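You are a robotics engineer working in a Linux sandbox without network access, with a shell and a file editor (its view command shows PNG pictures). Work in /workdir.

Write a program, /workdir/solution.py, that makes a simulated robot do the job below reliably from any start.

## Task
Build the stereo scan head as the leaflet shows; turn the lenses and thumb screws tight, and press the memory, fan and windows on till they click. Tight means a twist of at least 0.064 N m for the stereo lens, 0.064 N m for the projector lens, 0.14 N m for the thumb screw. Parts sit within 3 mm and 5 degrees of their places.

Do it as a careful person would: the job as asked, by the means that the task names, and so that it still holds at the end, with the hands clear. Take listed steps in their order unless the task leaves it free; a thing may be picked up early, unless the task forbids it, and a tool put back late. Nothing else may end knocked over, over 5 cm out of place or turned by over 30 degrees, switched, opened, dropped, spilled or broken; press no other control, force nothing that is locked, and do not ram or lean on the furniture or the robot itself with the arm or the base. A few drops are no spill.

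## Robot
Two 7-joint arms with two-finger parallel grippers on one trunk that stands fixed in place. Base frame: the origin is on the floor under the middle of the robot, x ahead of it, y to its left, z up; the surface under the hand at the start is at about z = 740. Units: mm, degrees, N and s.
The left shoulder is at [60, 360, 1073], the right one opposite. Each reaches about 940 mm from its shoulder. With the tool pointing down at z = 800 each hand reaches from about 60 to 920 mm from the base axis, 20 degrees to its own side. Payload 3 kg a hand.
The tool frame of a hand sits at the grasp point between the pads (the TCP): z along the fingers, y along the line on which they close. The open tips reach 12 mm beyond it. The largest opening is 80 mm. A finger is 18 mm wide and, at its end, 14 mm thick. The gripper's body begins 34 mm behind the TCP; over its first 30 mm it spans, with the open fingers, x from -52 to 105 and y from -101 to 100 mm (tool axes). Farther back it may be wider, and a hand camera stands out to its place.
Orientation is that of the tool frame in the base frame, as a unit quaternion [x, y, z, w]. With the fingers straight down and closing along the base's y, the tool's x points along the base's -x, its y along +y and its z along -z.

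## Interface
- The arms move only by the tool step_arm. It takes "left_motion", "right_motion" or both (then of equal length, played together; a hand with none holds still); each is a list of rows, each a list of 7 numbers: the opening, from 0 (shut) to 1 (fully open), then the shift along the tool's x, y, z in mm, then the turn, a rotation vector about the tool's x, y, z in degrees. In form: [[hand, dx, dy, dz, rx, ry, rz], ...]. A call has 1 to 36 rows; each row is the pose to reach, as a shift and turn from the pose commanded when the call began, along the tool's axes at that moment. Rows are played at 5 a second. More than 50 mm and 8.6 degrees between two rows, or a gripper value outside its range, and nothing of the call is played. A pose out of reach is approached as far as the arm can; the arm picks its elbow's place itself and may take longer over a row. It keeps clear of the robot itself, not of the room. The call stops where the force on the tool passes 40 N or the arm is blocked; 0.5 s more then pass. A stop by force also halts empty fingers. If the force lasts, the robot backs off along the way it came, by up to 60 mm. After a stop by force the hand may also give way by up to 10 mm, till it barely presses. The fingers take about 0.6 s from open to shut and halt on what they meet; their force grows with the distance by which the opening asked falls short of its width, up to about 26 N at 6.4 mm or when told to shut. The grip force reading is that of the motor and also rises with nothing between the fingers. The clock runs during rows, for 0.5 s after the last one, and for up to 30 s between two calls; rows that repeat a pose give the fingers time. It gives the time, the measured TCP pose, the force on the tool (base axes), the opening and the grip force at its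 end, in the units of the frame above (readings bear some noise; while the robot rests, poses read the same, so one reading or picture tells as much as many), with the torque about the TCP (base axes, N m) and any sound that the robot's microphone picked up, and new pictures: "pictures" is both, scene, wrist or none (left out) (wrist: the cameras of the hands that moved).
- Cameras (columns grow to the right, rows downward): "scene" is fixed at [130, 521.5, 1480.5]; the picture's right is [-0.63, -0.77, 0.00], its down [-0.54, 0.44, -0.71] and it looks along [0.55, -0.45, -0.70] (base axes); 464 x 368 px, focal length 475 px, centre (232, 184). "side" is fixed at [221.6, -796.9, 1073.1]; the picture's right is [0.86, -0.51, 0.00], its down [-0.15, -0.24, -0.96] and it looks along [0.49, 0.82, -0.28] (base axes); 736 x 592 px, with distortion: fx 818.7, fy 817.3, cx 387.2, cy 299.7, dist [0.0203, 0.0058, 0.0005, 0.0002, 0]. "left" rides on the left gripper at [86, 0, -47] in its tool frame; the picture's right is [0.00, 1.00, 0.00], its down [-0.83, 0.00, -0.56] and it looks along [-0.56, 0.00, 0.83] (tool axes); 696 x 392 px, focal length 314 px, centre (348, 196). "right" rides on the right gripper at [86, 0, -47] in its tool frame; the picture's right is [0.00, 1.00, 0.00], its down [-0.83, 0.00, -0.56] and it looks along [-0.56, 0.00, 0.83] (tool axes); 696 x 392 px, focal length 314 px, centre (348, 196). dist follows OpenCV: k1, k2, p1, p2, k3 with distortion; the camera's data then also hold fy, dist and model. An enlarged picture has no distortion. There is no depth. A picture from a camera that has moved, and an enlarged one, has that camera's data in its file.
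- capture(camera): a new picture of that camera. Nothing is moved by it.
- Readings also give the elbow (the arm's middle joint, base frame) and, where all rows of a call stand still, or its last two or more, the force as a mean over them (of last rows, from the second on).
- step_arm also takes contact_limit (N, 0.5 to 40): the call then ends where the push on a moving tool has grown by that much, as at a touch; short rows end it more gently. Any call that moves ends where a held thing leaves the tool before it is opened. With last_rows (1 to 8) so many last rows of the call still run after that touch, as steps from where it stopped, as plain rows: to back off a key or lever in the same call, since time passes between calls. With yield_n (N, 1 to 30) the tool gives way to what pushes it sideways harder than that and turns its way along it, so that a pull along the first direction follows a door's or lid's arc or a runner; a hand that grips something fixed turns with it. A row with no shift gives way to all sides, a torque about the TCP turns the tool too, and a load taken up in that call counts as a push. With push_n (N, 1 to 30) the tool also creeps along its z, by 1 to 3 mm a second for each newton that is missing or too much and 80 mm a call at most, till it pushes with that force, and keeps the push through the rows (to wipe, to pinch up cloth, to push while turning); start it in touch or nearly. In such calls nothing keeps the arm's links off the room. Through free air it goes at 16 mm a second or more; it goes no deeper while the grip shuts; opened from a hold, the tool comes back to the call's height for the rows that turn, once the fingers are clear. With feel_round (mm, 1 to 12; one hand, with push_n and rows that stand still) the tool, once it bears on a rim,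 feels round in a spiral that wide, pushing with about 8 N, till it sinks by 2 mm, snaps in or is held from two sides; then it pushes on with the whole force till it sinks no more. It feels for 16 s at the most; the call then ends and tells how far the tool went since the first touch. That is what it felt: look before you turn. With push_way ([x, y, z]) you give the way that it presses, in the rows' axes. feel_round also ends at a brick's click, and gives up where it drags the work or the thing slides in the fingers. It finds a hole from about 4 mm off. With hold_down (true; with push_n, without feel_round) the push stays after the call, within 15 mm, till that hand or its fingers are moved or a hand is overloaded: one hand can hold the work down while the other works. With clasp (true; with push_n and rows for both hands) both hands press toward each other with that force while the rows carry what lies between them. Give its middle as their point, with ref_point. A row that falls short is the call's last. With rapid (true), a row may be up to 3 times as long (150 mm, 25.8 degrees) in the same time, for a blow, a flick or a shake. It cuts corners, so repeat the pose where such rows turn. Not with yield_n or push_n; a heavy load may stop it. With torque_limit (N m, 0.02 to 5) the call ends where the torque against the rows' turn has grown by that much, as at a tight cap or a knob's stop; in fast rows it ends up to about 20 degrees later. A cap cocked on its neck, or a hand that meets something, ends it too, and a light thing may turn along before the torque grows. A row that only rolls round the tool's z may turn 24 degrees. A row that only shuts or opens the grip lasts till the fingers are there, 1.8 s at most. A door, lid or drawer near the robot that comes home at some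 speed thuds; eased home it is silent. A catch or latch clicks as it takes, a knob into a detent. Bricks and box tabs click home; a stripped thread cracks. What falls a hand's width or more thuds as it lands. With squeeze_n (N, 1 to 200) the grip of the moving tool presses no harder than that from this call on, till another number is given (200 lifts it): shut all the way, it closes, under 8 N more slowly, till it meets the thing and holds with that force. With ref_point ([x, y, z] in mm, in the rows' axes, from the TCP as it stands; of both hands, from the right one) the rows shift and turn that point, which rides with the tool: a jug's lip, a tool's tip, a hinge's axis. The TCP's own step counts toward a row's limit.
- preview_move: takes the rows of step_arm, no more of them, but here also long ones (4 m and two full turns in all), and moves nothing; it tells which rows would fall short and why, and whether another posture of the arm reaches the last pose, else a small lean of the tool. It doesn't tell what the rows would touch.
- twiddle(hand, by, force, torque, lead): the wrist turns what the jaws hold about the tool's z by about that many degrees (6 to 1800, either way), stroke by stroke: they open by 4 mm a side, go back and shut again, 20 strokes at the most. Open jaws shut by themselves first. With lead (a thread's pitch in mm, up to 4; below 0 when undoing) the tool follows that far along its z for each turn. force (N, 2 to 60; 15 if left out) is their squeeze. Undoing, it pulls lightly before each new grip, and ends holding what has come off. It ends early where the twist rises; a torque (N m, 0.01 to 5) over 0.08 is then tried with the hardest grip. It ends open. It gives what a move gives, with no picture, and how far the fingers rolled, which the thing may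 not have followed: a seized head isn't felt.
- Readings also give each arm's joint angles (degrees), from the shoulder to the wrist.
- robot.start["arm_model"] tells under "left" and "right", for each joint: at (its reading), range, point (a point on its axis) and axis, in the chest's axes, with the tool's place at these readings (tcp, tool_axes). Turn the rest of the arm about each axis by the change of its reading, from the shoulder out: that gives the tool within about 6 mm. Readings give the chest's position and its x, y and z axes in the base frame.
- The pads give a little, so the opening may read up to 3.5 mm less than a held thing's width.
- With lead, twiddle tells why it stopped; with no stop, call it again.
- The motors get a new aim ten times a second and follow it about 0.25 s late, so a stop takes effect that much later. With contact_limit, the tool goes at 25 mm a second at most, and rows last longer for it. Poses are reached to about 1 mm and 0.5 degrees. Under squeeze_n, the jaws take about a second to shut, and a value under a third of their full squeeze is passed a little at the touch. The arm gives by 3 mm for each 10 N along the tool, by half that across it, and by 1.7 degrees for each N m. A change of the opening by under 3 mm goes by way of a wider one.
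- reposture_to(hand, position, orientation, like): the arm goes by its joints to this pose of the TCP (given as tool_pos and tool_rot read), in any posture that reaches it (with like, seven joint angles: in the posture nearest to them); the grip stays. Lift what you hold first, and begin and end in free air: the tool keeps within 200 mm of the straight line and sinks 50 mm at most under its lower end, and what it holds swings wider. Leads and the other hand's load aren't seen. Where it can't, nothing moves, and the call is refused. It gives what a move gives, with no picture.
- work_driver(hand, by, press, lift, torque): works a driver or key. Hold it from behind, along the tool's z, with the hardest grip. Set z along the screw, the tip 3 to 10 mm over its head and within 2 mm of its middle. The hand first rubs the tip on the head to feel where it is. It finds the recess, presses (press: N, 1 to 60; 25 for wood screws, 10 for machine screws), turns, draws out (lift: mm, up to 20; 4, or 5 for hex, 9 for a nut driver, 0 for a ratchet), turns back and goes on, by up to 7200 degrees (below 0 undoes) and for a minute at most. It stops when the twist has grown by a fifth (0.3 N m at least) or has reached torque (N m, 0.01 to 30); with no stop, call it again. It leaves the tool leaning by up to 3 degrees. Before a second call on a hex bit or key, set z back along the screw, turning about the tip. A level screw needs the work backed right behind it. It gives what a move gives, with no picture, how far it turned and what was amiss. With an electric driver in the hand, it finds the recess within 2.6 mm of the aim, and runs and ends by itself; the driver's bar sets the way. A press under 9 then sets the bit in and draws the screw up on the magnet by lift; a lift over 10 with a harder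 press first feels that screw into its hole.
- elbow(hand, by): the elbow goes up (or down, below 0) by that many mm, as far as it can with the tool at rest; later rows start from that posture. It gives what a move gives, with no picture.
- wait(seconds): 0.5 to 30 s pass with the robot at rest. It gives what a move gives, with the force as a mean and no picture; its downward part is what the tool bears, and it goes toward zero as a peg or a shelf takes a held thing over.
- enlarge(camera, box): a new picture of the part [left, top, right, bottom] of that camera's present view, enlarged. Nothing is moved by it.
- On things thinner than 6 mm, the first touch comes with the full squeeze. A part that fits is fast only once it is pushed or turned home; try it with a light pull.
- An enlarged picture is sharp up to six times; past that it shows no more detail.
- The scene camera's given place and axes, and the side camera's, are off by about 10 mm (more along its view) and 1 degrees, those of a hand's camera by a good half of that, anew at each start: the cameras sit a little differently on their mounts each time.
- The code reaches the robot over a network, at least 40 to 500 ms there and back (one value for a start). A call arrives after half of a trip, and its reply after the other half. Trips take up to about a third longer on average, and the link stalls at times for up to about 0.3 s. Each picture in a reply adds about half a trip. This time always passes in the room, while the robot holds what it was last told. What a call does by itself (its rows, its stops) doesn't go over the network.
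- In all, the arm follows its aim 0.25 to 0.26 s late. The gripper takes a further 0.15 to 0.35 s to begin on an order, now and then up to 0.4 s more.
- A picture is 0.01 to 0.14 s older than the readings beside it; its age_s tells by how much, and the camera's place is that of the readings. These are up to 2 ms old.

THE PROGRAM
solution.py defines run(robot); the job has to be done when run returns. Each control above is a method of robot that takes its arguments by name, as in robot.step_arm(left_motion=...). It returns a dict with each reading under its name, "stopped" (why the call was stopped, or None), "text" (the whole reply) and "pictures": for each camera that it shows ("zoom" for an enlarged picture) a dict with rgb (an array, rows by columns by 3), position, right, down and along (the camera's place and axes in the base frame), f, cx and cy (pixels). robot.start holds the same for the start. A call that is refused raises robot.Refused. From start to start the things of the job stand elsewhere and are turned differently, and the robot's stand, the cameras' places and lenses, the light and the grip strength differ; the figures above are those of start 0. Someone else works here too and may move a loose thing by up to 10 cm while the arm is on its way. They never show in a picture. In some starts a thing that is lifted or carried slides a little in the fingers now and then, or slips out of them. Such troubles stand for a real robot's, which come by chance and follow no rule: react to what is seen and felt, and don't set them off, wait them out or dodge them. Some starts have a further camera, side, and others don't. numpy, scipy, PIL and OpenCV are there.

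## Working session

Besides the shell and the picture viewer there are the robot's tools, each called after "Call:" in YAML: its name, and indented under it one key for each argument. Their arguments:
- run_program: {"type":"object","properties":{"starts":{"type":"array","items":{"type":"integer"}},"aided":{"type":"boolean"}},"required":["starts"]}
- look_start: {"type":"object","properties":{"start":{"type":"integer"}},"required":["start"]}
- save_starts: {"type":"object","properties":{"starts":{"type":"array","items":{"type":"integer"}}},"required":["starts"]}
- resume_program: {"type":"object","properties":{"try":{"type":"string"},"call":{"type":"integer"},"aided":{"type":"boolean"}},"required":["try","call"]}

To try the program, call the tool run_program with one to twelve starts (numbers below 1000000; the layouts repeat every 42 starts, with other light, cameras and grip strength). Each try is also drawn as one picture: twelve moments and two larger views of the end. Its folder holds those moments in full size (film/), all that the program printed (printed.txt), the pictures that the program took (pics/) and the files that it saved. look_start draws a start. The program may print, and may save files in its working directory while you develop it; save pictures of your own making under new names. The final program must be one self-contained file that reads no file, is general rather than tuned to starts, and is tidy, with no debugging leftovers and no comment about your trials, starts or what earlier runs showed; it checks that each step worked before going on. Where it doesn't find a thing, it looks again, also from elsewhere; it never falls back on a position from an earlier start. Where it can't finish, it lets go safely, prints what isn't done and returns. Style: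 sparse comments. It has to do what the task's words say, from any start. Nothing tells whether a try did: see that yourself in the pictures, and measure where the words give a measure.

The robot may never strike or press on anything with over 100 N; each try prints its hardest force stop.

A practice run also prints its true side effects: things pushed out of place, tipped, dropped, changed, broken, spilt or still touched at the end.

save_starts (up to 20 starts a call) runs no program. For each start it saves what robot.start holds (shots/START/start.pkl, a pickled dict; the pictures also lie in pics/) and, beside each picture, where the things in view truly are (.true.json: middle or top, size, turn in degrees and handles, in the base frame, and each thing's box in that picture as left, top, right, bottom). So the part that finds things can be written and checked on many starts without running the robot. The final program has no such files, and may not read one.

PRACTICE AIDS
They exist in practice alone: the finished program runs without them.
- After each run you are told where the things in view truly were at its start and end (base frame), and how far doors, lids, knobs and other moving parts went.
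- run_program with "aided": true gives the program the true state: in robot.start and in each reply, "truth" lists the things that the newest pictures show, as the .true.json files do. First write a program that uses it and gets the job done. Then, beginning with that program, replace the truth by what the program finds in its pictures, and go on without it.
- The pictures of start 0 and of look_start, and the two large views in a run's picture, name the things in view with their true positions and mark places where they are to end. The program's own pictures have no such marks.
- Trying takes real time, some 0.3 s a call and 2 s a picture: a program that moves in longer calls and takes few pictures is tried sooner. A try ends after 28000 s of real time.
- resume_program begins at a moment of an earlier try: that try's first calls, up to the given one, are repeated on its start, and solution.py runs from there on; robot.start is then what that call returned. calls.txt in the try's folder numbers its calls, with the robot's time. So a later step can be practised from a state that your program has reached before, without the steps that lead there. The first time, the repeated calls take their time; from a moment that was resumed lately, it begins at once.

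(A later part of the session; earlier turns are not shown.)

```bash
cd /workdir && ls -la . src dev && wc -l src/*.py dev/*.py
```

```text
.:
total 96
drwxr-xr-x  8 agent agent  4096 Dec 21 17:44 .
drwxr-xr-x 22 root  root   4096 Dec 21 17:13 ..
drwxr-xr-x  2 agent agent  4096 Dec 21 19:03 dev
drwxr-xr-x  2 agent agent  4096 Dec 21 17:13 pics
drwxr-xr-x 28 agent agent  4096 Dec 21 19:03 runs
drwxr-xr-x 22 agent agent  4096 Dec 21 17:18 shots
-rw-r--r--  1 agent agent 54279 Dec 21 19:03 solution.py
drwxr-xr-x  2 agent agent  4096 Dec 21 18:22 src
drwxr-xr-x  3 agent agent  4096 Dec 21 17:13 start0

dev:
total 140
drwxr-xr-x 2 agent agent 4096 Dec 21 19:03 .
drwxr-xr-x 8 agent agent 4096 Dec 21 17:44 ..
-rw-r--r-- 1 agent agent 1882 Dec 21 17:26 base.py
-rw-r--r-- 1 agent agent  537 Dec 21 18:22 build.py
-rw-r--r-- 1 agent agent 2428 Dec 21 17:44 cal0.pkl
-rw-r--r-- 1 agent agent 1744 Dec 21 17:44 cal0.py
-rw-r--r-- 1 agent agent 2279 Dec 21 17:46 cal1.pkl
-rw-r--r-- 1 agent agent  641 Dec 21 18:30 cal_s0.pkl
-rw-r--r-- 1 agent agent  641 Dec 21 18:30 cal_s1.pkl
-rw-r--r-- 1 agent agent  641 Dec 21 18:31 cal_s2.pkl
-rw-r--r-- 1 agent agent  641 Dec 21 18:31 cal_s3.pkl
-rw-r--r-- 1 agent agent  641 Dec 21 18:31 cal_s4.pkl
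-rw-r--r-- 1 agent agent  641 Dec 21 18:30 cal_s5.pkl
-rw-r--r-- 1 agent agent  641 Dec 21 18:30 cal_s6.pkl
-rw-r--r-- 1 agent agent  641 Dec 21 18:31 cal_s7.pkl
-rw-r--r-- 1 agent agent  641 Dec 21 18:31 cal_s8.pkl
-rw-r--r-- 1 agent agent  641 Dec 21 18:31 cal_s9.pkl
-rw-r--r-- 1 agent agent  809 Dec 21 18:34 e_ins.py
-rw-r--r-- 1 agent agent  972 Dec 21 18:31 e_settle.py
-rw-r--r-- 1 agent agent 1106 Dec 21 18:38 e_tiny.py
-rw-r--r-- 1 agent agent  696 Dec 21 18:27 e_touch.py
-rw-r--r-- 1 agent agent 1084 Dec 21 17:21 mont.py
-rw-r--r-- 1 agent agent  882 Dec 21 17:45 o1.py
-rw-r--r-- 1 agent agent 1619 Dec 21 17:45 o2.py
-rw-r--r-- 1 agent agent 1755 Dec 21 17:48 o3.py
-rw-r--r-- 1 agent agent 1549 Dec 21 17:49 o4.py
-rw-r--r-- 1 agent agent  723 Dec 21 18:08 o5.py
-rw-r--r-- 1 agent agent 1093 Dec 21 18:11 o6.py
-rwxr-xr-x 1 agent agent  289 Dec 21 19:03 show.sh
-rw-r--r-- 1 agent agent  732 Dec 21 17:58 t_cal.py
-rw-r--r-- 1 agent agent 1296 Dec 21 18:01 t_find.py
-rw-r--r-- 1 agent agent 2028 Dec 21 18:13 t_plan.py
-rw-r--r-- 1 agent agent 4061 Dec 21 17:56 tools.py
-rw-r--r-- 1 agent agent 4090 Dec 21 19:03 x_run.py
-rw-r--r-- 1 agent agent 1003 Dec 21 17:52 x_survey.py

src:
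total 64
drwxr-xr-x 2 agent agent  4096 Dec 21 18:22 .
drwxr-xr-x 8 agent agent  4096 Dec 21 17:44 ..
-rw-r--r-- 1 agent agent  1488 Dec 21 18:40 a_head.py
-rw-r--r-- 1 agent agent 12196 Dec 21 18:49 b_vision.py
-rw-r--r-- 1 agent agent  9656 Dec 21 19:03 c_things.py
-rw-r--r-- 1 agent agent  6847 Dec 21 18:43 d_arm.py
-rw-r--r-- 1 agent agent  5005 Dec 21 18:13 e_plan.py
-rw-r--r-- 1 agent agent 11009 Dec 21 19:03 f_job.py
   73 src/a_head.py
  282 src/b_vision.py
  167 src/c_things.py
  145 src/d_arm.py
   98 src/e_plan.py
  225 src/f_job.py
   48 dev/base.py
   12 dev/build.py
   32 dev/cal0.py
   15 dev/e_ins.py
   17 dev/e_settle.py
   16 dev/e_tiny.py
   13 dev/e_touch.py
   18 dev/mont.py
   22 dev/o1.py
   22 dev/o2.py
   27 dev/o3.py
   21 dev/o4.py
   15 dev/o5.py
   20 dev/o6.py
   14 dev/t_cal.py
   18 dev/t_find.py
   30 dev/t_plan.py
   73 dev/tools.py
   73 dev/x_run.py
   21 dev/x_survey.py
 1517 total
```

```bash
cd /workdir && cat src/a_head.py src/b_vision.py
```

```text
"""Builds the stereo scan head.

Every thing is found by fitting a 3D edge model to the hand cameras' pictures; the same fit calibrates the
cameras and measures how a part sits in the fingers. Poses are 4x4 matrices, in mm.
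"""
import collections
import copy
import math

import cv2
import numpy as np
from scipy.spatial.transform import Rotation

TABLE = 740.0


# ---------------------------------------------------------------- poses

def unit(v):
    return v / np.maximum(np.linalg.norm(v, axis=-1, keepdims=True), 1e-9)


def turn(rotvec):
    T = np.eye(4)
    T[:3, :3] = Rotation.from_rotvec(rotvec, degrees=True).as_matrix()
    return T


def pose(x=0.0, y=0.0, z=0.0, yaw=0.0):
    T = turn([0, 0, yaw])
    T[:3, 3] = x, y, z
    return T


def raised(T, height):
    return pose(z=height) @ T


def distance(A, B):
    return math.hypot(*(A[:2, 3] - B[:2, 3]))


def inv(T):
    return np.linalg.inv(T)


def apply(T, points):
    return np.asarray(points, float) @ T[:3, :3].T + T[:3, 3]


def rotvec_of(T):
    return Rotation.from_matrix(T[:3, :3]).as_rotvec(degrees=True)


def yaw_of(T):
    return math.degrees(math.atan2(T[1, 0], T[0, 0]))


def tilt_of(T):
    return math.degrees(math.acos(np.clip(T[2, 2], -1, 1)))


def wrap(angle, period=360.0):
    return (angle + period / 2) % period - period / 2


def nudge(T, step):
    """T shifted and turned (radians) along its own axes."""
    D = turn(np.degrees(step[3:6]))
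    D[:3, 3] = step[:3]
    return T @ D


# ---------------------------------------------------------------- edge models

def box(w, d, z0, z1, x=0.0, y=0.0):
    return 'box', x, y, w / 2, d / 2, z0, z1


def rod(r, z0, z1, x=0.0, y=0.0):
    return 'rod', x, y, r, r, z0, z1


def rect(w, d, z, x=0.0, y=0.0):
    return box(w, d, z, z, x, y)


def ring(r, z, x=0.0, y=0.0):
    return rod(r, z, z, x, y)


def line(a, b, gap):
    a, b = np.array(a, float), np.array(b, float)
    length = np.linalg.norm(b - a)
    trim = min(1.2, length / 4)
    n = int(np.clip((length - 2 * trim) / gap, 3, 40)) + 1 if length > 2.5 else 0
    along = unit(b - a)
    return a + np.outer(trim + (np.arange(n) + 0.5) / max(n, 1) * (length - 2 * trim), along), np.tile(along, (n, 1))


def outline(shape, z, gap):
    kind, x, y, a, b = shape[:5]
    if kind == 'rod':
        n = max(12, int(2 * math.pi * a / gap))
        t = (np.arange(n) + 0.5) * 2 * math.pi / n
        return [(np.c_[x + a * np.cos(t), y + a * np.sin(t), np.full(n, z)], np.c_[-np.sin(t), np.cos(t), 0 * t])]
    c = [(x - a, y - b, z), (x + a, y - b, z), (x + a, y + b, z), (x - a, y + b, z)]
    return [line(c[i], c[(i + 1) % 4], gap) for i in range(4)]


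def hidden(shape, points, eye, shrink=0.25):
    """Which points the solid hides from the eye."""
    kind, x, y, a, b, z0, z1 = shape
    o = points - [x, y, (z0 + z1) / 2]
    d = eye - points
    d = np.where(np.abs(d) < 1e-6, 1e-6, d)
    half = np.array([a, b, (z1 - z0) / 2]) - shrink
    t0, t1 = (-half - o) / d, (half - o) / d
    near, far = np.minimum(t0, t1).max(1), np.maximum(t0, t1).min(1)
    if kind == 'rod':
        qa, qb = (d[:, :2] ** 2).sum(1), (o[:, :2] * d[:, :2]).sum(1)
        root = np.sqrt(np.maximum(qb ** 2 - qa * ((o[:, :2] ** 2).sum(1) - half[0] ** 2), 0))
        near, far = np.maximum(near, (-qb - root) / qa), np.minimum(far, (-qb + root) / qa)
    return (far > near + 1e-9) & (far > 0) & (near < 1)


class Model:
    """Solids and flat marks. Those in `mute` only hide what lies behind them."""

    def __init__(self, shapes, mute=(), gap=2.0):
        self.shapes, self.gap = list(shapes), gap
        self.solids = [s for s in list(shapes) + list(mute) if s[6] > s[5]]
        self.fixed = []
        for s in self.shapes:
            kind, x, y, a, b, z0, z1 = s
            parts = outline(s, z1, gap)
            if z1 > z0:
                parts += outline(s, z0, gap)
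                if kind == 'box':
                    parts += [line((x + i * a, y + j * b, z0), (x + i * a, y + j * b, z1), gap)
                              for i in (-1, 1) for j in (-1, 1)]
            self.fixed.append(parts)

    def edges(self, eye):
        points, ways, owner = [], [], []
        for i, (s, parts) in enumerate(zip(self.shapes, self.fixed)):
            kind, x, y, r, _, z0, z1 = s
            if kind == 'rod' and z1 > z0:
                towards = math.atan2(eye[1] - y, eye[0] - x)
                spread = math.acos(min(1, r / max(math.hypot(eye[0] - x, eye[1] - y), 1e-6)))
                feet = [(x + r * math.cos(t), y + r * math.sin(t)) for t in (towards - spread, towards + spread)]
                parts = parts + [line((*f, z0), (*f, z1), self.gap) for f in feet]
            for p, w in parts:
                points.append(p), ways.append(w), owner.append(np.full(len(p), i))
        points, ways, owner = np.concatenate(points), np.concatenate(ways), np.concatenate(owner)
        seen = np.linalg.norm(np.cross(ways, unit(eye - points)), axis=1) > 0.25
        for s in self.solids:
            seen &= ~hidden(s, points, eye)
        return points[seen], ways[seen], owner[seen]


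# ---------------------------------------------------------------- pictures

TONES = np.float32([[9, 20, 11], [9, -20, 11], [9, 0, -22]])  # brightness and two colour differences


def sample(image, uv):
    flat = np.asarray(uv, np.float32).reshape(-1, 2)
    padded = np.resize(flat, (len(flat) // 1000 + 1, 1000, 2))
    out = cv2.remap(image, padded, None, cv2.INTER_LINEAR, borderMode=cv2.BORDER_REPLICATE)
    return out.reshape((-1,) + image.shape[2:])[:len(flat)].reshape(uv.shape[:-1] + image.shape[2:])


class View:
    """A picture. `mount` is the camera's shared correction: shift, turn and focal scale."""

    def __init__(self, picture, mount, blockers=()):
        self.rgb = picture['rgb'].astype(np.float32)
        self.tone = cv2.GaussianBlur(np.sqrt(self.rgb + 8) @ TONES, (0, 0), 0.7)
        self.given = np.eye(4)
        axes = np.array([picture['right'], picture['down'], picture['along']]).T
        self.given[:3, :3] = Rotation.from_matrix(axes).as_matrix()
        self.given[:3, 3] = picture['position']
        self.focal, self.centre = picture['f'], np.array([picture['cx'], picture['cy']]) - 0.5
        self.size = np.array(self.rgb.shape[1::-1])
        self.mount, self.blockers, self.masks = mount, list(blockers), {}

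    def colours_only(self):
        view = copy.copy(self)
        view.tone = self.tone * np.float32([0, 1, 1])
        return view

    @property
    def camera(self):
        return nudge(self.given, self.mount)

    @property
    def f(self):
        return self.focal * (1 + self.mount[6])

    def project(self, points):
        q = apply(inv(self.camera), points)
        return self.centre + self.f * q[..., :2] / np.maximum(q[..., 2:], 1.0)

    def on_plane(self, uv, z):
        C = self.camera
        ray = np.concatenate([(np.asarray(uv) - self.centre) / self.f, np.ones(np.shape(uv)[:-1] + (1,))], -1) @ C[:3, :3].T
        return C[:3, 3] + ray * (z - C[2, 3]) / np.minimum(ray[..., 2:], -1e-3)

    def shows(self, points, margin=3):
        uv, eye = self.project(points), self.camera[:3, 3]
        seen = ((uv > margin) & (uv < self.size - 1 - margin)).all(-1)
        for T, solids in self.blockers:
            local, local_eye = apply(inv(T), points), apply(inv(T), eye)
            for s in solids:
                seen &= ~hidden(s, local, local_eye, 0)
        return seen


# ---------------------------------------------------------------- fitting

class Edges:
    """A model's visible edge points in a view, with their pixels and the pixels' normals."""

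    def __init__(self, model, T, view):
        C = view.camera
        points, ways, owner = model.edges(apply(inv(T), C[:3, 3]))
        self.all = len(points)
        points, ways = apply(T, points), ways @ T[:3, :3].T
        seen = view.shows(points)
        self.view, self.points, self.owner = view, points[seen], owner[seen]
        self.uv = view.project(self.points)
        self.way = unit(view.project(self.points + 0.1 * ways[seen]) - self.uv)
        self.normal = self.way[:, ::-1] * [1, -1]
        self.scale = view.f / np.maximum(apply(inv(C), self.points)[:, 2], 1.0)

    def match(self, reach):
        """Looks along each normal for the picture's edge, up to `reach` mm away."""
        span = np.maximum(reach * self.scale, 1.5)
        n = int(min(2 * span.max(), 40)) + 2 if len(span) else 3
        steps = np.linspace(-1, 1, 2 * n + 1)
        at = self.uv[:, None] + (span[:, None] * steps)[..., None] * self.normal[:, None]
        slope = 0
        for side in (-1.2, 0, 1.2):
            p = at + side * self.way[:, None]
            half = 0.75 * self.normal[:, None]
            slope = slope + sample(self.view.tone, p + half) - sample(self.view.tone, p - half)
        slope = np.linalg.norm(slope, axis=-1) / 3
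        inner = slope[:, 1:-1]
        peak = (inner >= slope[:, :-2]) & (inner > slope[:, 2:])
        worth = peak * inner / (inner + 15) * np.exp(-1.2 * steps[1:-1] ** 2)
        k, rows = worth.argmax(1) + 1, np.arange(len(span))
        a, b, c = slope[rows, k - 1], slope[rows, k], slope[rows, k + 1]
        sub = np.clip((a - c) / (2 * np.minimum(a - 2 * b + c, -1e-6)), -0.5, 0.5)
        self.found = self.uv + ((steps[k] + sub / n) * span)[:, None] * self.normal
        self.weight = peak[rows, k - 1] * b ** 2 / (b ** 2 + 8 ** 2)
        return self

    def linearise(self, T):
        """Misses in mm and their derivatives by the thing's pose and by the camera's mount."""
        C, f = self.view.camera, self.view.f
        q = apply(inv(C), self.points)
        flat = q[:, :2] / q[:, 2:]
        miss = ((self.found - self.view.centre - f * flat) * self.normal).sum(1) / self.scale
        radial = (flat * self.normal).sum(1)
        g = np.c_[self.normal, -radial]
        by_mount = np.c_[-g, -np.cross(q, g), radial * q[:, 2]]
        g = g @ C[:3, :3].T @ T[:3, :3]
        return miss, np.c_[g, np.cross(apply(inv(T), self.points), g)], by_mount

    def trust(self, miss, reach):
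        width = np.maximum(0.35 * reach, 0.5 / self.scale)
        return self.weight / (1 + (miss / width) ** 2) ** 2 / (0.3 ** 2 + (0.6 / self.scale) ** 2)


FLAT = np.array([20, 20, 1e-3, 1e-5, 1e-5, 0.5])


def fit(model, T, views, free=FLAT, reaches=(2.5, 1.5, 1.0, 0.7)):
    """Refines the pose; `free` is how far it may go along and about its axes."""
    gone = np.zeros(6)
    for reach in reaches:
        matches = [Edges(model, T, v).match(reach) for v in views]
        terms = [m.linearise(T) for m in matches]
        step = np.zeros(6)
        for _ in range(4):
            H = np.diag(1 / np.square(free))
            b = -H @ gone
            for m, (miss, J, _) in zip(matches, terms):
                w = m.trust(miss - J @ step, reach)
                H = H + (J.T * w) @ J
                b = b + (J.T * w) @ miss
            step = np.linalg.solve(H, b)
        T, gone = nudge(T, step), gone + step
    return T


def support(model, T, views):
    """The share of the model's visible edges that the pictures bear out, and the share that is in view."""
    good = seen = every = 0
    for v in views:
        m = Edges(model, T, v).match(0.9)
        miss = m.linearise(T)[0]
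        good += (m.weight * np.exp(-(miss / np.maximum(0.6, 1.0 / m.scale)) ** 2)).sum()
        seen, every = seen + len(miss), every + m.all
    return good / max(seen, 1), seen / max(every, 1)


def search(model, T, views, radius, step=1.0, yaws=(0,)):
    """The best of all shifts up to `radius` and of the given turns."""
    axis = np.arange(-radius, radius + step / 2, step)
    grid = np.stack(np.meshgrid(axis, axis, [0.0]), -1).reshape(-1, 3) @ T[:3, :3].T
    best = -1, T
    for yaw in yaws:
        turned, total, count = T @ pose(yaw=yaw), np.zeros(len(grid)), 1e-6
        for v in views:
            e = Edges(model, turned, v)
            if not len(e.uv):
                continue
            pick = np.unique(np.linspace(0, len(e.uv) - 1, 130).astype(int))
            uv = v.project(e.points[pick] + grid[:, None])
            half = max(0.9, 0.6 * step * np.median(e.scale)) * e.normal[pick]
            slope = np.linalg.norm(sample(v.tone, uv + half) - sample(v.tone, uv - half), axis=-1)
            total += (slope / (slope + 25)).sum(1)
            count += len(pick)
        k = total.argmax()
        if total[k] / count > best[0]:
            best = total[k] / count, pose(*grid[k]) @ turned
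    return best[1]


def adjust(model, T, views, reaches, alone=None):
    """Refines the views' camera mount together with the pose of a thing on the table.

    `alone` gives the poses at which each view by itself shows the thing, while the mount is still far off."""
    mount, prior = views[0].mount, 1 / np.square([8, 8, 10, 0.02, 0.02, 0.02, 0.01, 30, 30, 0.05])
    for reach in reaches:
        terms = []
        for view, A in zip(views, alone or [T] * len(views)):
            m = Edges(model, A, view).match(reach)
            m.points = apply(T @ inv(A), m.points)
            miss, by_pose, by_mount = m.linearise(T)
            terms.append((m, miss, np.c_[by_mount, by_pose[:, [0, 1, 5]]]))
        step = np.zeros(10)
        for k in range(6):
            H, b = np.diag(prior), -prior * np.r_[mount, 0, 0, 0]
            for m, miss, J in terms:
                w = m.trust(miss - J @ step, 40 / 2 ** k if alone else reach)
                H, b = H + (J.T * w) @ J, b + (J.T * w) @ miss
            step = np.linalg.solve(H, b)
        mount += step[:7]
        T, alone = nudge(T, [*step[7:9], 0, 0, 0, step[9]]), None
    return T
```

```bash
cd /workdir && cat src/c_things.py
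```

```text
# ---------------------------------------------------------------- the kit

class Kind:
    """A sort of part. `period` is the turn after which it looks the same (0: round). `cue` is its colour, the height
    at which that shows and the least share of the outline that it fills. `grip` is the place along x, the lowest and
    highest level for the pads, and the widths across y and, if it may be held that way too, across x."""

    def __init__(self, name, shapes, period, cue, grip=None, mute=(), gap=1.5):
        self.name, self.period, self.cue, self.grip = name, period, cue, grip
        self.model = Model(shapes, mute, gap)
        self.solids = self.model.solids
        self.height = max(s[6] for s in self.solids)
        self.radius = max(math.hypot(abs(s[1]) + s[3], abs(s[2]) + s[4]) if s[0] == 'box' else abs(s[1]) + s[3] for s in self.solids)
        self.skin = np.concatenate([p for s in self.solids for z in s[5:] for p, _ in outline(s, z, 4)])


def pocket(w, d, x):
    return [box(w + 6.7, d + 6.7, 16, 23, x), rect(w + 2.8, d + 2.8, 23, x)]


def window(name, outer, inner, colour):
    return Kind(name, [rod(outer, 5, 13), ring(inner, 13)], 0, (colour, 11, 0.3), (0, 6, 13, 2 * outer, 2 * outer), [rod(outer - 5, 0, 5)])


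TRIM = [rect(300, 5.5, 16, 0, -35.75)] + [rod(3.75, 16, 24.8, x, y) for x, y in ((-96, -16), (-96, 16), (-28, 9), (-28, -16))]
CHASSIS = Kind('chassis', TRIM + [box(379.4, 77.4, 0, 16), rod(11.4, 16, 26, 89), ring(9.4, 26, 89)]
               + pocket(30, 30, -125) + pocket(30, 30, 125) + pocket(38, 42, 18) + pocket(22, 22, 58)
               + [s for k in (-1, 1) for s in (rod(7, 28, 83.7, 170 * k), box(15, 50.8, 16, 22, 173.4 * k))],
               360, ('blue', 16, 0), None, [box(11, 45, 22, 28, 173.4 * k) for k in (-1, 1)], 2.0)
COVER = Kind('cover', [box(369, 58, 0, 73)] + [ring(r, 73, x) for r, x in ((2.6, -170), (14, -125), (16, 18), (9, 58), (14, 125), (2.6, 170))],
             360, ('blue', 55, 0.6), (0, 45, 73, 58, None), gap=2.0)
BOARD = Kind('processor board', [box(78, 42, 0, 1.6), box(33.6, 33.6, 1.6, 11, -13), box(8.1, 37.1, 1.6, 9.3, 22),
                                 ring(2.15, 1.6, -34, -16), ring(2.15, 1.6, 34, 9)], 360, ('green', 2, 0.2), (-13, 3, 11, 33.6, None))
SINK = Kind('heat sink', [box(28, 28, 0, 20)], 180, ('orange', 15, 0.35), (0, 9.5, 20, 28, 28), gap=1.0)
FAN = Kind('fan', [box(32.7, 32.7, 0, 12), ring(5, 12.6)], 90, ('black', 10, 0.5), (0, 2, 12, 32.7, 32.7))
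MEMORY = Kind('memory module', [box(3, 32, 0, 24)], 180, ('blue', 16, 0.15), (0, 10, 24, None, 3), gap=1.0)
SCREW = Kind('thumb screw', [rod(10.8, 16.4, 25.6)], 0, ('white', 24, 0), (0, 15.5, 25.6, 21.6, 21.6), [rod(2.5, 0, 16.4)], 1.0)
RACK = Kind('rack', [box(100, 48, 0, 18.2, -38), box(10.8, 39.7, 18.2, 25)], 360, ('blue', 34, 0), gap=2.0)
FULL_RACK = Kind('rack', RACK.solids + [box(3, 32, 25, 42), rod(10.8, 21.4, 30.6, -36), rod(10.8, 21.4, 30.6, -76)], 360, ('blue', 34, 0.02))
PROJECTOR = Kind('pattern projector', [box(38, 42, 0, 23.8), rod(11, 23.8, 30)], 180, ('yellow', 18, 0.4), (0, 9, 23.8, 42, 38))
CAMERA = Kind('camera module', [box(30, 30, 0, 26), rod(15, 26.4, 32), ring(12.9, 32)], 90, ('red', 16, 0.08), (0, 9, 26, 30, 30))
SLIDE = Kind('stripe slide', [rod(7, 0, 14.8), ring(5.9, 15)], 0, ('purple', 9, 0.15), (0, 7.5, 15, 14, 14), gap=1.0)
LENS = Kind('stereo lens', [rod(14.9, 3.6, 34), ring(12.2, 34)], 0, ('black', 20, 0.4), (0, 19, 34, 29.5, 29.5), [rod(12.5, 0, 3.6)])
BEAM_LENS = Kind('projector lens', [rod(15.5, 0, 34), ring(11.8, 34)], 0, ('dark', 34, 0.05), (0, 19, 34, 31, 31))
CARTRIDGE = Kind('drying cartridge', [rod(8, 0, 29.8)], 0, ('orange', 18, 0.5), (0, 14, 30, 16, 16), gap=1.0)
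TEXTURE = Kind('texture camera', [box(22, 22, 0, 40), rod(7, 40, 57)], 90, ('green', 24, 0.25), (0, 20, 40, 22, 22))
RED = window('red window', 18.5, 11.5, 'red')
GREEN = window('green window', 13.5, 6.6, 'green')
WHITE = window('white window', 20.5, 13.6, 'white')

HUES = {'red': (-20, 11), 'orange': (11, 36), 'yellow': (36, 62), 'green': (85, 165), 'blue': (198, 238), 'purple': (250, 300)}


# ---------------------------------------------------------------- finding things

def colour_mask(view, colour):
    if colour not in view.masks:
        pixels = view.rgb[::4, ::4].reshape(-1, 3)
        pale = pixels[np.ptp(pixels, axis=1) < 0.25 * pixels.max(1)]
        grey = np.median(pale if len(pale) > 50 else pixels, axis=0)
        hue, saturation, value = cv2.split(cv2.cvtColor(cv2.blur(view.rgb, (2, 2)) / grey.astype(np.float32), cv2.COLOR_RGB2HSV))
        if colour in ('dark', 'black'):
            mask = (value < (0.62 if colour == 'dark' else 0.38)) & ((saturation < 0.45) | (value < 0.25))
        elif colour == 'white':
            level = cv2.medianBlur(np.clip(value * 128, 0, 255).astype(np.uint8), 81) / 128
            mask = (value > 1.12 * level) & (saturation < 0.2)
        else:
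            low, high = HUES[colour]
            mask = ((hue - low) % 360 < high - low) & (saturation > 0.38) & (value > 0.15)
        view.masks[colour] = mask.astype(np.uint8)
    return view.masks[colour]


def colour_share(kind, T, views):
    """How much of the thing's outline has its colour, in the view that shows most."""
    shares = [0.0]
    for v in views:
        points = apply(T, kind.skin)
        if v.shows(points).mean() > 0.6:
            inside = np.zeros(v.size[::-1], np.uint8)
            cv2.fillConvexPoly(inside, cv2.convexHull(np.round(v.project(points)).astype(np.int32)), 1)
            shares.append(colour_mask(v, kind.cue[0])[inside > 0].mean())
    return max(shares)


def plan_view(view, colour, z):
    """The colour's mask as seen from above at height z, 1 mm a pixel, and the place of its first pixel."""
    corner = np.array([440.0, -620.0])
    grid = np.stack(np.meshgrid(corner[0] + np.arange(540), corner[1] + np.arange(1240), [z], indexing='ij'), -1)[:, :, 0]
    uv = view.project(grid)
    near = np.linalg.norm(grid - view.camera[:3, 3], axis=-1) < 2.6 * (view.camera[2, 3] - z)
    inside = near & ((uv >= 0) & (uv < view.size - 1)).all(-1)
    return sample(colour_mask(view, colour), uv) * inside.astype(np.uint8), corner


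def disc(size):
    return cv2.getStructuringElement(cv2.MORPH_ELLIPSE, (size, size))


def bars(mask, corner, z, length):
    """Poses of the long blobs in a plan view."""
    count, labels, stats, _ = cv2.connectedComponentsWithStats(mask)
    for i in range(1, count):
        if stats[i, 2:4].max() > 0.35 * length:
            points = np.argwhere(labels == i) + corner
            middle = points.mean(0)
            way = np.linalg.eigh(np.cov(points.T))[1][:, 1]
            along = (points - middle) @ way
            yaw = math.degrees(math.atan2(way[1], way[0]))
            for end in (along.min() + length / 2, along.max() - length / 2):
                yield pose(*(middle + end * way), z, -90 + wrap(yaw + 90, 180))


def guesses(kind, view, floor):
    """Rough poses at which the view's colours suggest the thing."""
    colour, height, _ = kind.cue
    mask, corner = plan_view(view, colour, floor + height)
    if kind is CHASSIS:
        thin = mask & ~cv2.dilate(cv2.morphologyEx(mask, cv2.MORPH_OPEN, disc(15)), disc(7))
        return [T @ pose(0, 35.75) for T in bars(cv2.dilate(thin, disc(5)), corner, floor, 304)]
    if kind is COVER:
        return list(bars(cv2.morphologyEx(cv2.dilate(mask, disc(5)), cv2.MORPH_OPEN, disc(21)), corner, floor, 385))
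    _, _, stats, middles = cv2.connectedComponentsWithStats(cv2.morphologyEx(mask, cv2.MORPH_CLOSE, disc(5)))
    largest = 5 * kind.radius + 2 * kind.height
    return [pose(*(m[::-1] + corner), floor, -90) for s, m in zip(stats[1:], middles[1:]) if s[4] > 25 and s[2:4].max() < largest]


def settle(kind, T, views, radius, span):
    """Searches round a rough pose, over turns up to `span`, and fits."""
    views = [v for v in views if v.shows(apply(T, kind.skin)).mean() > (0.25 if kind.radius < 70 else 0.05)]
    if not views:
        return T, 0.0
    stride = math.degrees(2.5 / kind.radius)
    span = min(span, kind.period / 2)
    T = search(kind.model, T, views, radius, 2.0 if radius > 5 else 1.0, np.arange(-(span // stride), span // stride + 1) * stride)
    T = fit(kind.model, T, views)
    return T, support(kind.model, T, views)[0]


def find(kind, views, floor, allowed=lambda T: True, span=50):
    """Likely poses of the thing with their scores, the best first."""
    tried, found = [], []
    for view in views:
        for T in guesses(kind, view, floor):
            if not allowed(T) or any(np.linalg.norm(T[:2, 3] - p) < 8 for p in tried):
                continue
            tried.append(T[:2, 3])
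            big = kind.radius > 100
            T, score = settle(kind, T, views, 20 if big else 14, 3 if big else span)
            if allowed(T) and colour_share(kind, T, views) >= (0 if big else kind.cue[2]):
                found.append((score, T))
    best = []
    for score, T in sorted(found, key=lambda f: -f[0]):
        if all(np.linalg.norm(T[:2, 3] - B[:2, 3]) > kind.radius for _, B in best):
            best.append((score, T))
    return best


def calibrate(views, T):
    """Fits the views' camera mount on the bare chassis, first by its coloured trim, and gives the chassis' pose."""
    trim, coloured = Model(TRIM, CHASSIS.solids[4:], 1.0), [v.colours_only() for v in views]
    for radius in (20, 6):
        alone = [search(trim, T, [v], radius, 1.5, np.arange(-2, 2.1, 0.5)) for v in coloured]
        T = adjust(trim, T, coloured, (3, 3, 2, 1.5, 1), alone)
    return adjust(CHASSIS.model, T, views, (1.5, 1.2, 1.2, 1, 1, 0.8, 0.7, 0.6, 0.6))
```

```bash
cd /workdir && cat src/d_arm.py src/e_plan.py
```

```text
# ---------------------------------------------------------------- arms

DOWN = turn([0, 180, 0])
CAMERA_AT = np.array([86.0, 0.0, -48.0])


def hand_pose(position, yaw, pitch=0.0, roll=0.0):
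    """Fingers down. At yaw 0 the camera is on the robot's side; pitch swings the tips away from the camera."""
    return pose(*position, yaw) @ turn([0, -pitch, 0]) @ turn([roll, 0, 0]) @ DOWN


def lean_and_yaw(T):
    """Splits a hand's orientation into a lean (rotation vector) after a turn about the vertical."""
    up = -T[:3, 2]
    lean = unit(np.array([-up[1], up[0], 0])) * math.degrees(math.acos(np.clip(up[2], -1, 1)))
    return lean, yaw_of(turn(-lean) @ T @ DOWN)


def finger_solids(width):
    half = width / 2
    return [s for k in (-1, 1) for s in (box(20, 15, -10, 11, 0, k * (half + 7)), box(22, 22, -40, -10, 0, k * (half + 17)))]


class Arm:
    """Tracks the commanded pose (`aim`), about which the measured one (`at`) scatters."""

    def __init__(self, robot, side):
        self.robot, self.side = robot, side
        self.sign = 1 if side == 'left' else -1
        self.shoulder = np.array([60.0, 360.0 * self.sign, 1073.0])
        self.mount = np.zeros(7)
        self.read(robot.start)
        self.opening = self.width
        self.resync()

    def read(self, reply):
        self.reply = reply
        self.at = np.eye(4)
        self.at[:3, :3] = Rotation.from_quat(reply[self.side + '_tool_rot']).as_matrix()
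        self.at[:3, 3] = reply[self.side + '_tool_pos']
        self.width = reply[self.side + '_width']
        self.force = np.array(reply[self.side + '_wrist_force'], float)

    def resync(self):
        give = self.force @ self.at[:3, :3] * [0.15, 0.15, 0.3] * (np.linalg.norm(self.force) > 2)
        self.aim, self.doubt = self.at @ pose(*-give), np.array([4.0, 0.1])

    def wrist_turn(self, T):
        """How far the last joint is from the middle of its range at T, in degrees."""
        offset = T[:3, 3] - self.shoulder
        bearing = math.degrees(math.atan2(offset[1], offset[0]))
        return wrap(self.sign * (lean_and_yaw(T)[1] - bearing) + 48)

    def spare_reach(self, T):
        offset = T[:3, 3] - 207 * T[:3, 2] - self.shoulder
        along = offset @ T[:3, 2]
        return 717 - math.hypot(math.sqrt(offset @ offset - along ** 2) - 88, along)

    def reaches(self, T, spare=6):
        return self.spare_reach(T) > spare and abs(self.wrist_turn(T)) < 168

    def between(self, A, B, speed):
        (lean_a, yaw_a), (lean_b, yaw_b) = lean_and_yaw(A), lean_and_yaw(B)
        spin = self.sign * (self.wrist_turn(B) - self.wrist_turn(A))
        spin += wrap(yaw_b - yaw_a - spin)
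        angle = abs(spin) + np.linalg.norm(lean_b - lean_a)
        n = max(1, math.ceil(np.linalg.norm(B[:3, 3] - A[:3, 3]) / speed), math.ceil(angle / 8))
        path = []
        for t in np.arange(1, n + 1) / n:
            T = turn(lean_a + t * (lean_b - lean_a)) @ pose(yaw=yaw_a + t * spin) @ DOWN
            T[:3, 3] = A[:3, 3] + t * (B[:3, 3] - A[:3, 3])
            path.append(T)
        return path

    def play(self, path, opening=None, **options):
        """One call through the poses of `path`. Tells whether it ran to its end."""
        self.opening = self.opening if opening is None else float(np.clip(opening, 0, 80))
        steps = [inv(self.aim) @ T for T in path]
        rows = [[min(1.0, self.opening / 80)] + [float(x) for x in (*D[:3, 3], *rotvec_of(D))] for D in steps]
        self.read(self.robot.step_arm(**{self.side + '_motion': rows}, **options))
        whole = not self.reply['stopped'] and 'out of reach' not in self.reply['text']
        error = inv(path[-1]) @ self.at
        if not whole or {'push_n', 'yield_n'} & set(options) or np.linalg.norm(error[:3, 3]) > 9:
            self.resync()
            return whole
        strides = np.linalg.norm(np.diff([self.aim[:3, 3]] + [T[:3, 3] for T in path], axis=0), axis=1)
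        self.aim = path[-1].copy()
        if strides.sum() > 0.4 and np.linalg.norm(self.force) < 3:
            scatter = np.array([0.45 ** 2 + (0.04 * strides[-5:].max()) ** 2, 0.12 ** 2])
            self.doubt += [strides.sum() ** 2 * math.radians(1) ** 2 * self.doubt[1] + 0.005, 0.0005]
            gain = self.doubt / (self.doubt + scatter)
            self.aim = nudge(self.aim, np.r_[gain[0] * error[:3, 3], gain[1] * np.radians(rotvec_of(error))])
            self.doubt *= 1 - gain
        return True

    def move(self, *legs, speed=40.0, opening=None, **options):
        """Goes through poses; a leg may also be (pose, mm per row)."""
        path, last = [], self.aim
        for leg in legs:
            goal, stride = leg if isinstance(leg, tuple) else (leg, speed)
            if not np.allclose(goal, last, atol=1e-6):
                path += self.between(last, goal, stride)
            last = goal
        path += [last] * 2
        while path:
            n = 1
            while n < min(36, len(path)) and np.linalg.norm(rotvec_of(inv(self.aim) @ path[n])) < 160:
                n += 1
            if not self.play(path[:n], opening, **options):
                return False
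            path = path[n:]
        return True

    def home_in(self, goal, within=0.35):
        """Small corrections till the measured place is right, the height aside."""
        for attempt in range(12):
            miss = goal[:3, 3] - self.at[:3, 3]
            if math.hypot(*miss[:2]) < within * (1 + attempt / 10) and abs(miss[2]) < 0.9:
                return
            self.play([raised(goal, 0.5)] + [goal] * 3)

    def grip(self, opening, **options):
        self.play([self.aim] * 3, opening, **options)

    def press(self, force, rows=8, **options):
        """Pushes straight down."""
        way = [float(x) for x in -self.aim[2, :3]]
        return self.play([self.aim] * rows, push_n=force, push_way=way, **options)

    def look(self, target=None, radius=0.0):
        """A picture; enlarged round `target` where that is in view."""
        picture = None
        if target is not None:
            camera = nudge(self.at @ pose(*CAMERA_AT) @ turn([0, -34.25, 0]) @ pose(yaw=90), self.mount)
            x, y, depth = apply(inv(camera), target)
            half = max(radius * 314 / max(depth, 1), 33)
            if half < 170:
                u = np.clip(348 + 314 * x / depth, half * 1.775, 696 - half * 1.775)
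                v = np.clip(196 + 314 * y / depth, half, 392 - half)
                frame = [u - half * 1.775, v - half, u + half * 1.775, v + half]
                picture = self.robot.enlarge(camera=self.side, box=[round(float(k)) for k in frame])['pictures']['zoom']
        picture = picture or self.robot.capture(camera=self.side)['pictures'][self.side]
        return View(dict(picture, position=apply(self.at, CAMERA_AT)), self.mount, [(self.at, finger_solids(self.width))])


# ---------------------------------------------------------------- planning

def patch(xs, ys, zs):
    return np.stack(np.meshgrid(xs, ys, zs), -1).reshape(-1, 3).astype(float)


def hand_skin(width):
    """Points on the underside of the fingers, the gripper's body and the camera, in the tool frame."""
    half, across = width / 2, np.linspace(-101, 101, 25)
    parts = [patch(np.linspace(-32, 32, 8), across, [-34]), patch([-32, 32], across, [-60]),
             patch([-52, -42], np.linspace(-32, 32, 8), [-55]), patch([42, 52, 62], [-6, 6], [-52]),
             patch(np.linspace(70, 102, 5), np.linspace(-20, 20, 5), [-35]), patch([108], [-20, 0, 20], [-58])]
    for k in (-1, 1):
        parts += [patch([-9, 0, 9], k * (half + np.array([0, 7, 14])), [12, 3]),
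                  patch([-10, 0, 10], k * (half + np.array([2, 10, 18])), [-8]),
                  patch([-10.5, 0, 10.5], k * (half + np.array([4, 15, 26])), [-20])]
    return np.concatenate(parts)


class Obstacles:
    """Things as upright columns on the table, and the slanting leaflet behind them."""

    def __init__(self, things, back):
        self.back = back
        rows = []
        for thing in things:
            for kind, x, y, a, b, _, top in thing.kind.solids:
                size = (a, b, 0) if kind == 'box' else (0, 0, a)
                rows.append((*apply(thing.T, [x, y, top]), *unit(thing.T[:2, 0]), *size))
        self.columns = np.float32(rows)

    def clearance(self, points):
        """The least distance of each set of points (the last but one axis) from any obstacle."""
        p = np.float32(points)
        least = np.minimum(p[..., 2] - TABLE, self.back + 0.45 * (p[..., 2] - TABLE) - p[..., 0])
        low, high = p.reshape(-1, 3).min(0) - 15, p.reshape(-1, 3).max(0) + 15
        for x, y, top, c, s, a, b, r in self.columns:
            size = math.hypot(a, b) + r
            if top < low[2] or not (low[0] - size < x < high[0] + size and low[1] - size < y < high[1] + size):
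                continue
            dx, dy, dz = p[..., 0] - x, p[..., 1] - y, p[..., 2] - top
            du, dv = np.abs(dx * c + dy * s) - a, np.abs(dy * c - dx * s) - b
            aside = np.hypot(np.maximum(du, 0), np.maximum(dv, 0)) + np.minimum(np.maximum(du, dv), 0) - r
            least = np.minimum(least, np.hypot(np.maximum(aside, 0), np.maximum(dz, 0)) + np.minimum(np.maximum(aside, dz), 0))
        return least.min(-1)


def grasp_pose(kind, yaw, tips, pitch, roll=0.0):
    """The hand in the part's frame, with the pads' lowest corner at the level `tips`."""
    x, _, top = kind.grip[:3]
    middle = (tips + min(top, tips + 18)) / 2
    G = hand_pose((x, 0, middle), yaw, pitch, roll)
    level = tips + 12 * math.cos(math.radians(pitch)) + 9 * abs(math.sin(math.radians(pitch)))
    return G @ pose(z=(level - middle) / G[2, 2])


def grip_width(kind, yaw):
    return kind.grip[3] if yaw % 180 < 45 else kind.grip[4]


def stance_cost(arm, hands, width, obstacles):
    """What it costs to have the hand at each of these poses with that opening."""
    cost = np.array([abs(arm.wrist_turn(H)) / 150 + 3 / arm.spare_reach(H) if arm.reaches(H) else np.inf for H in hands])
    able = np.isfinite(cost)
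    if able.any():
        room = obstacles.clearance(np.array([apply(H, hand_skin(width)) for H in np.array(hands)[able]]))
        cost[able] += np.where(room > 0.4, 8 * np.exp(-room / 2.5), np.inf)
    return cost


Plan = collections.namedtuple('Plan', 'cost arm grasp goal width margin')


def plan(arm, kind, start, goal, obstacles, free_turn, pitches):
    """The cheapest grasp that serves both at `start` and at `goal`; with `free_turn` the goal's yaw is chosen too."""
    low, top = kind.grip[1:3]
    yaws = [y for y in range(0, 360, 90 if kind.period else 15) if grip_width(kind, y)]
    best = Plan(np.inf, arm, None, None, 0, 0)
    for pitch in pitches:
        for tips in np.arange(low, max(top - 6.5, low) + 0.1, 2.0):
            fixed = abs(pitch) / 6 + max(0, 14 - (top - tips)) ** 2 / 25
            if fixed >= best.cost:
                continue
            grasps = [grasp_pose(kind, yaw, tips, pitch) for yaw in yaws]
            for width in {grip_width(kind, yaw) for yaw in yaws}:
                ways = [G for G, yaw in zip(grasps, yaws) if grip_width(kind, yaw) == width]
                put = stance_cost(arm, [goal @ G for G in ways], width + 5, obstacles)
                for margin, penalty in ((7, 0), (3.5, 1.5)):
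                    take = stance_cost(arm, [start @ G for G in ways], min(width + 2 * margin, 80), obstacles)
                    total = take[:, None] + put + fixed + penalty
                    if not free_turn:
                        total[~np.eye(len(ways), dtype=bool)] = np.inf
                    i, j = np.unravel_index(total.argmin(), total.shape)
                    if total[i, j] < best.cost:
                        best = Plan(total[i, j], arm, ways[i], goal @ ways[j] @ inv(ways[i]), width, margin)
    return best
```

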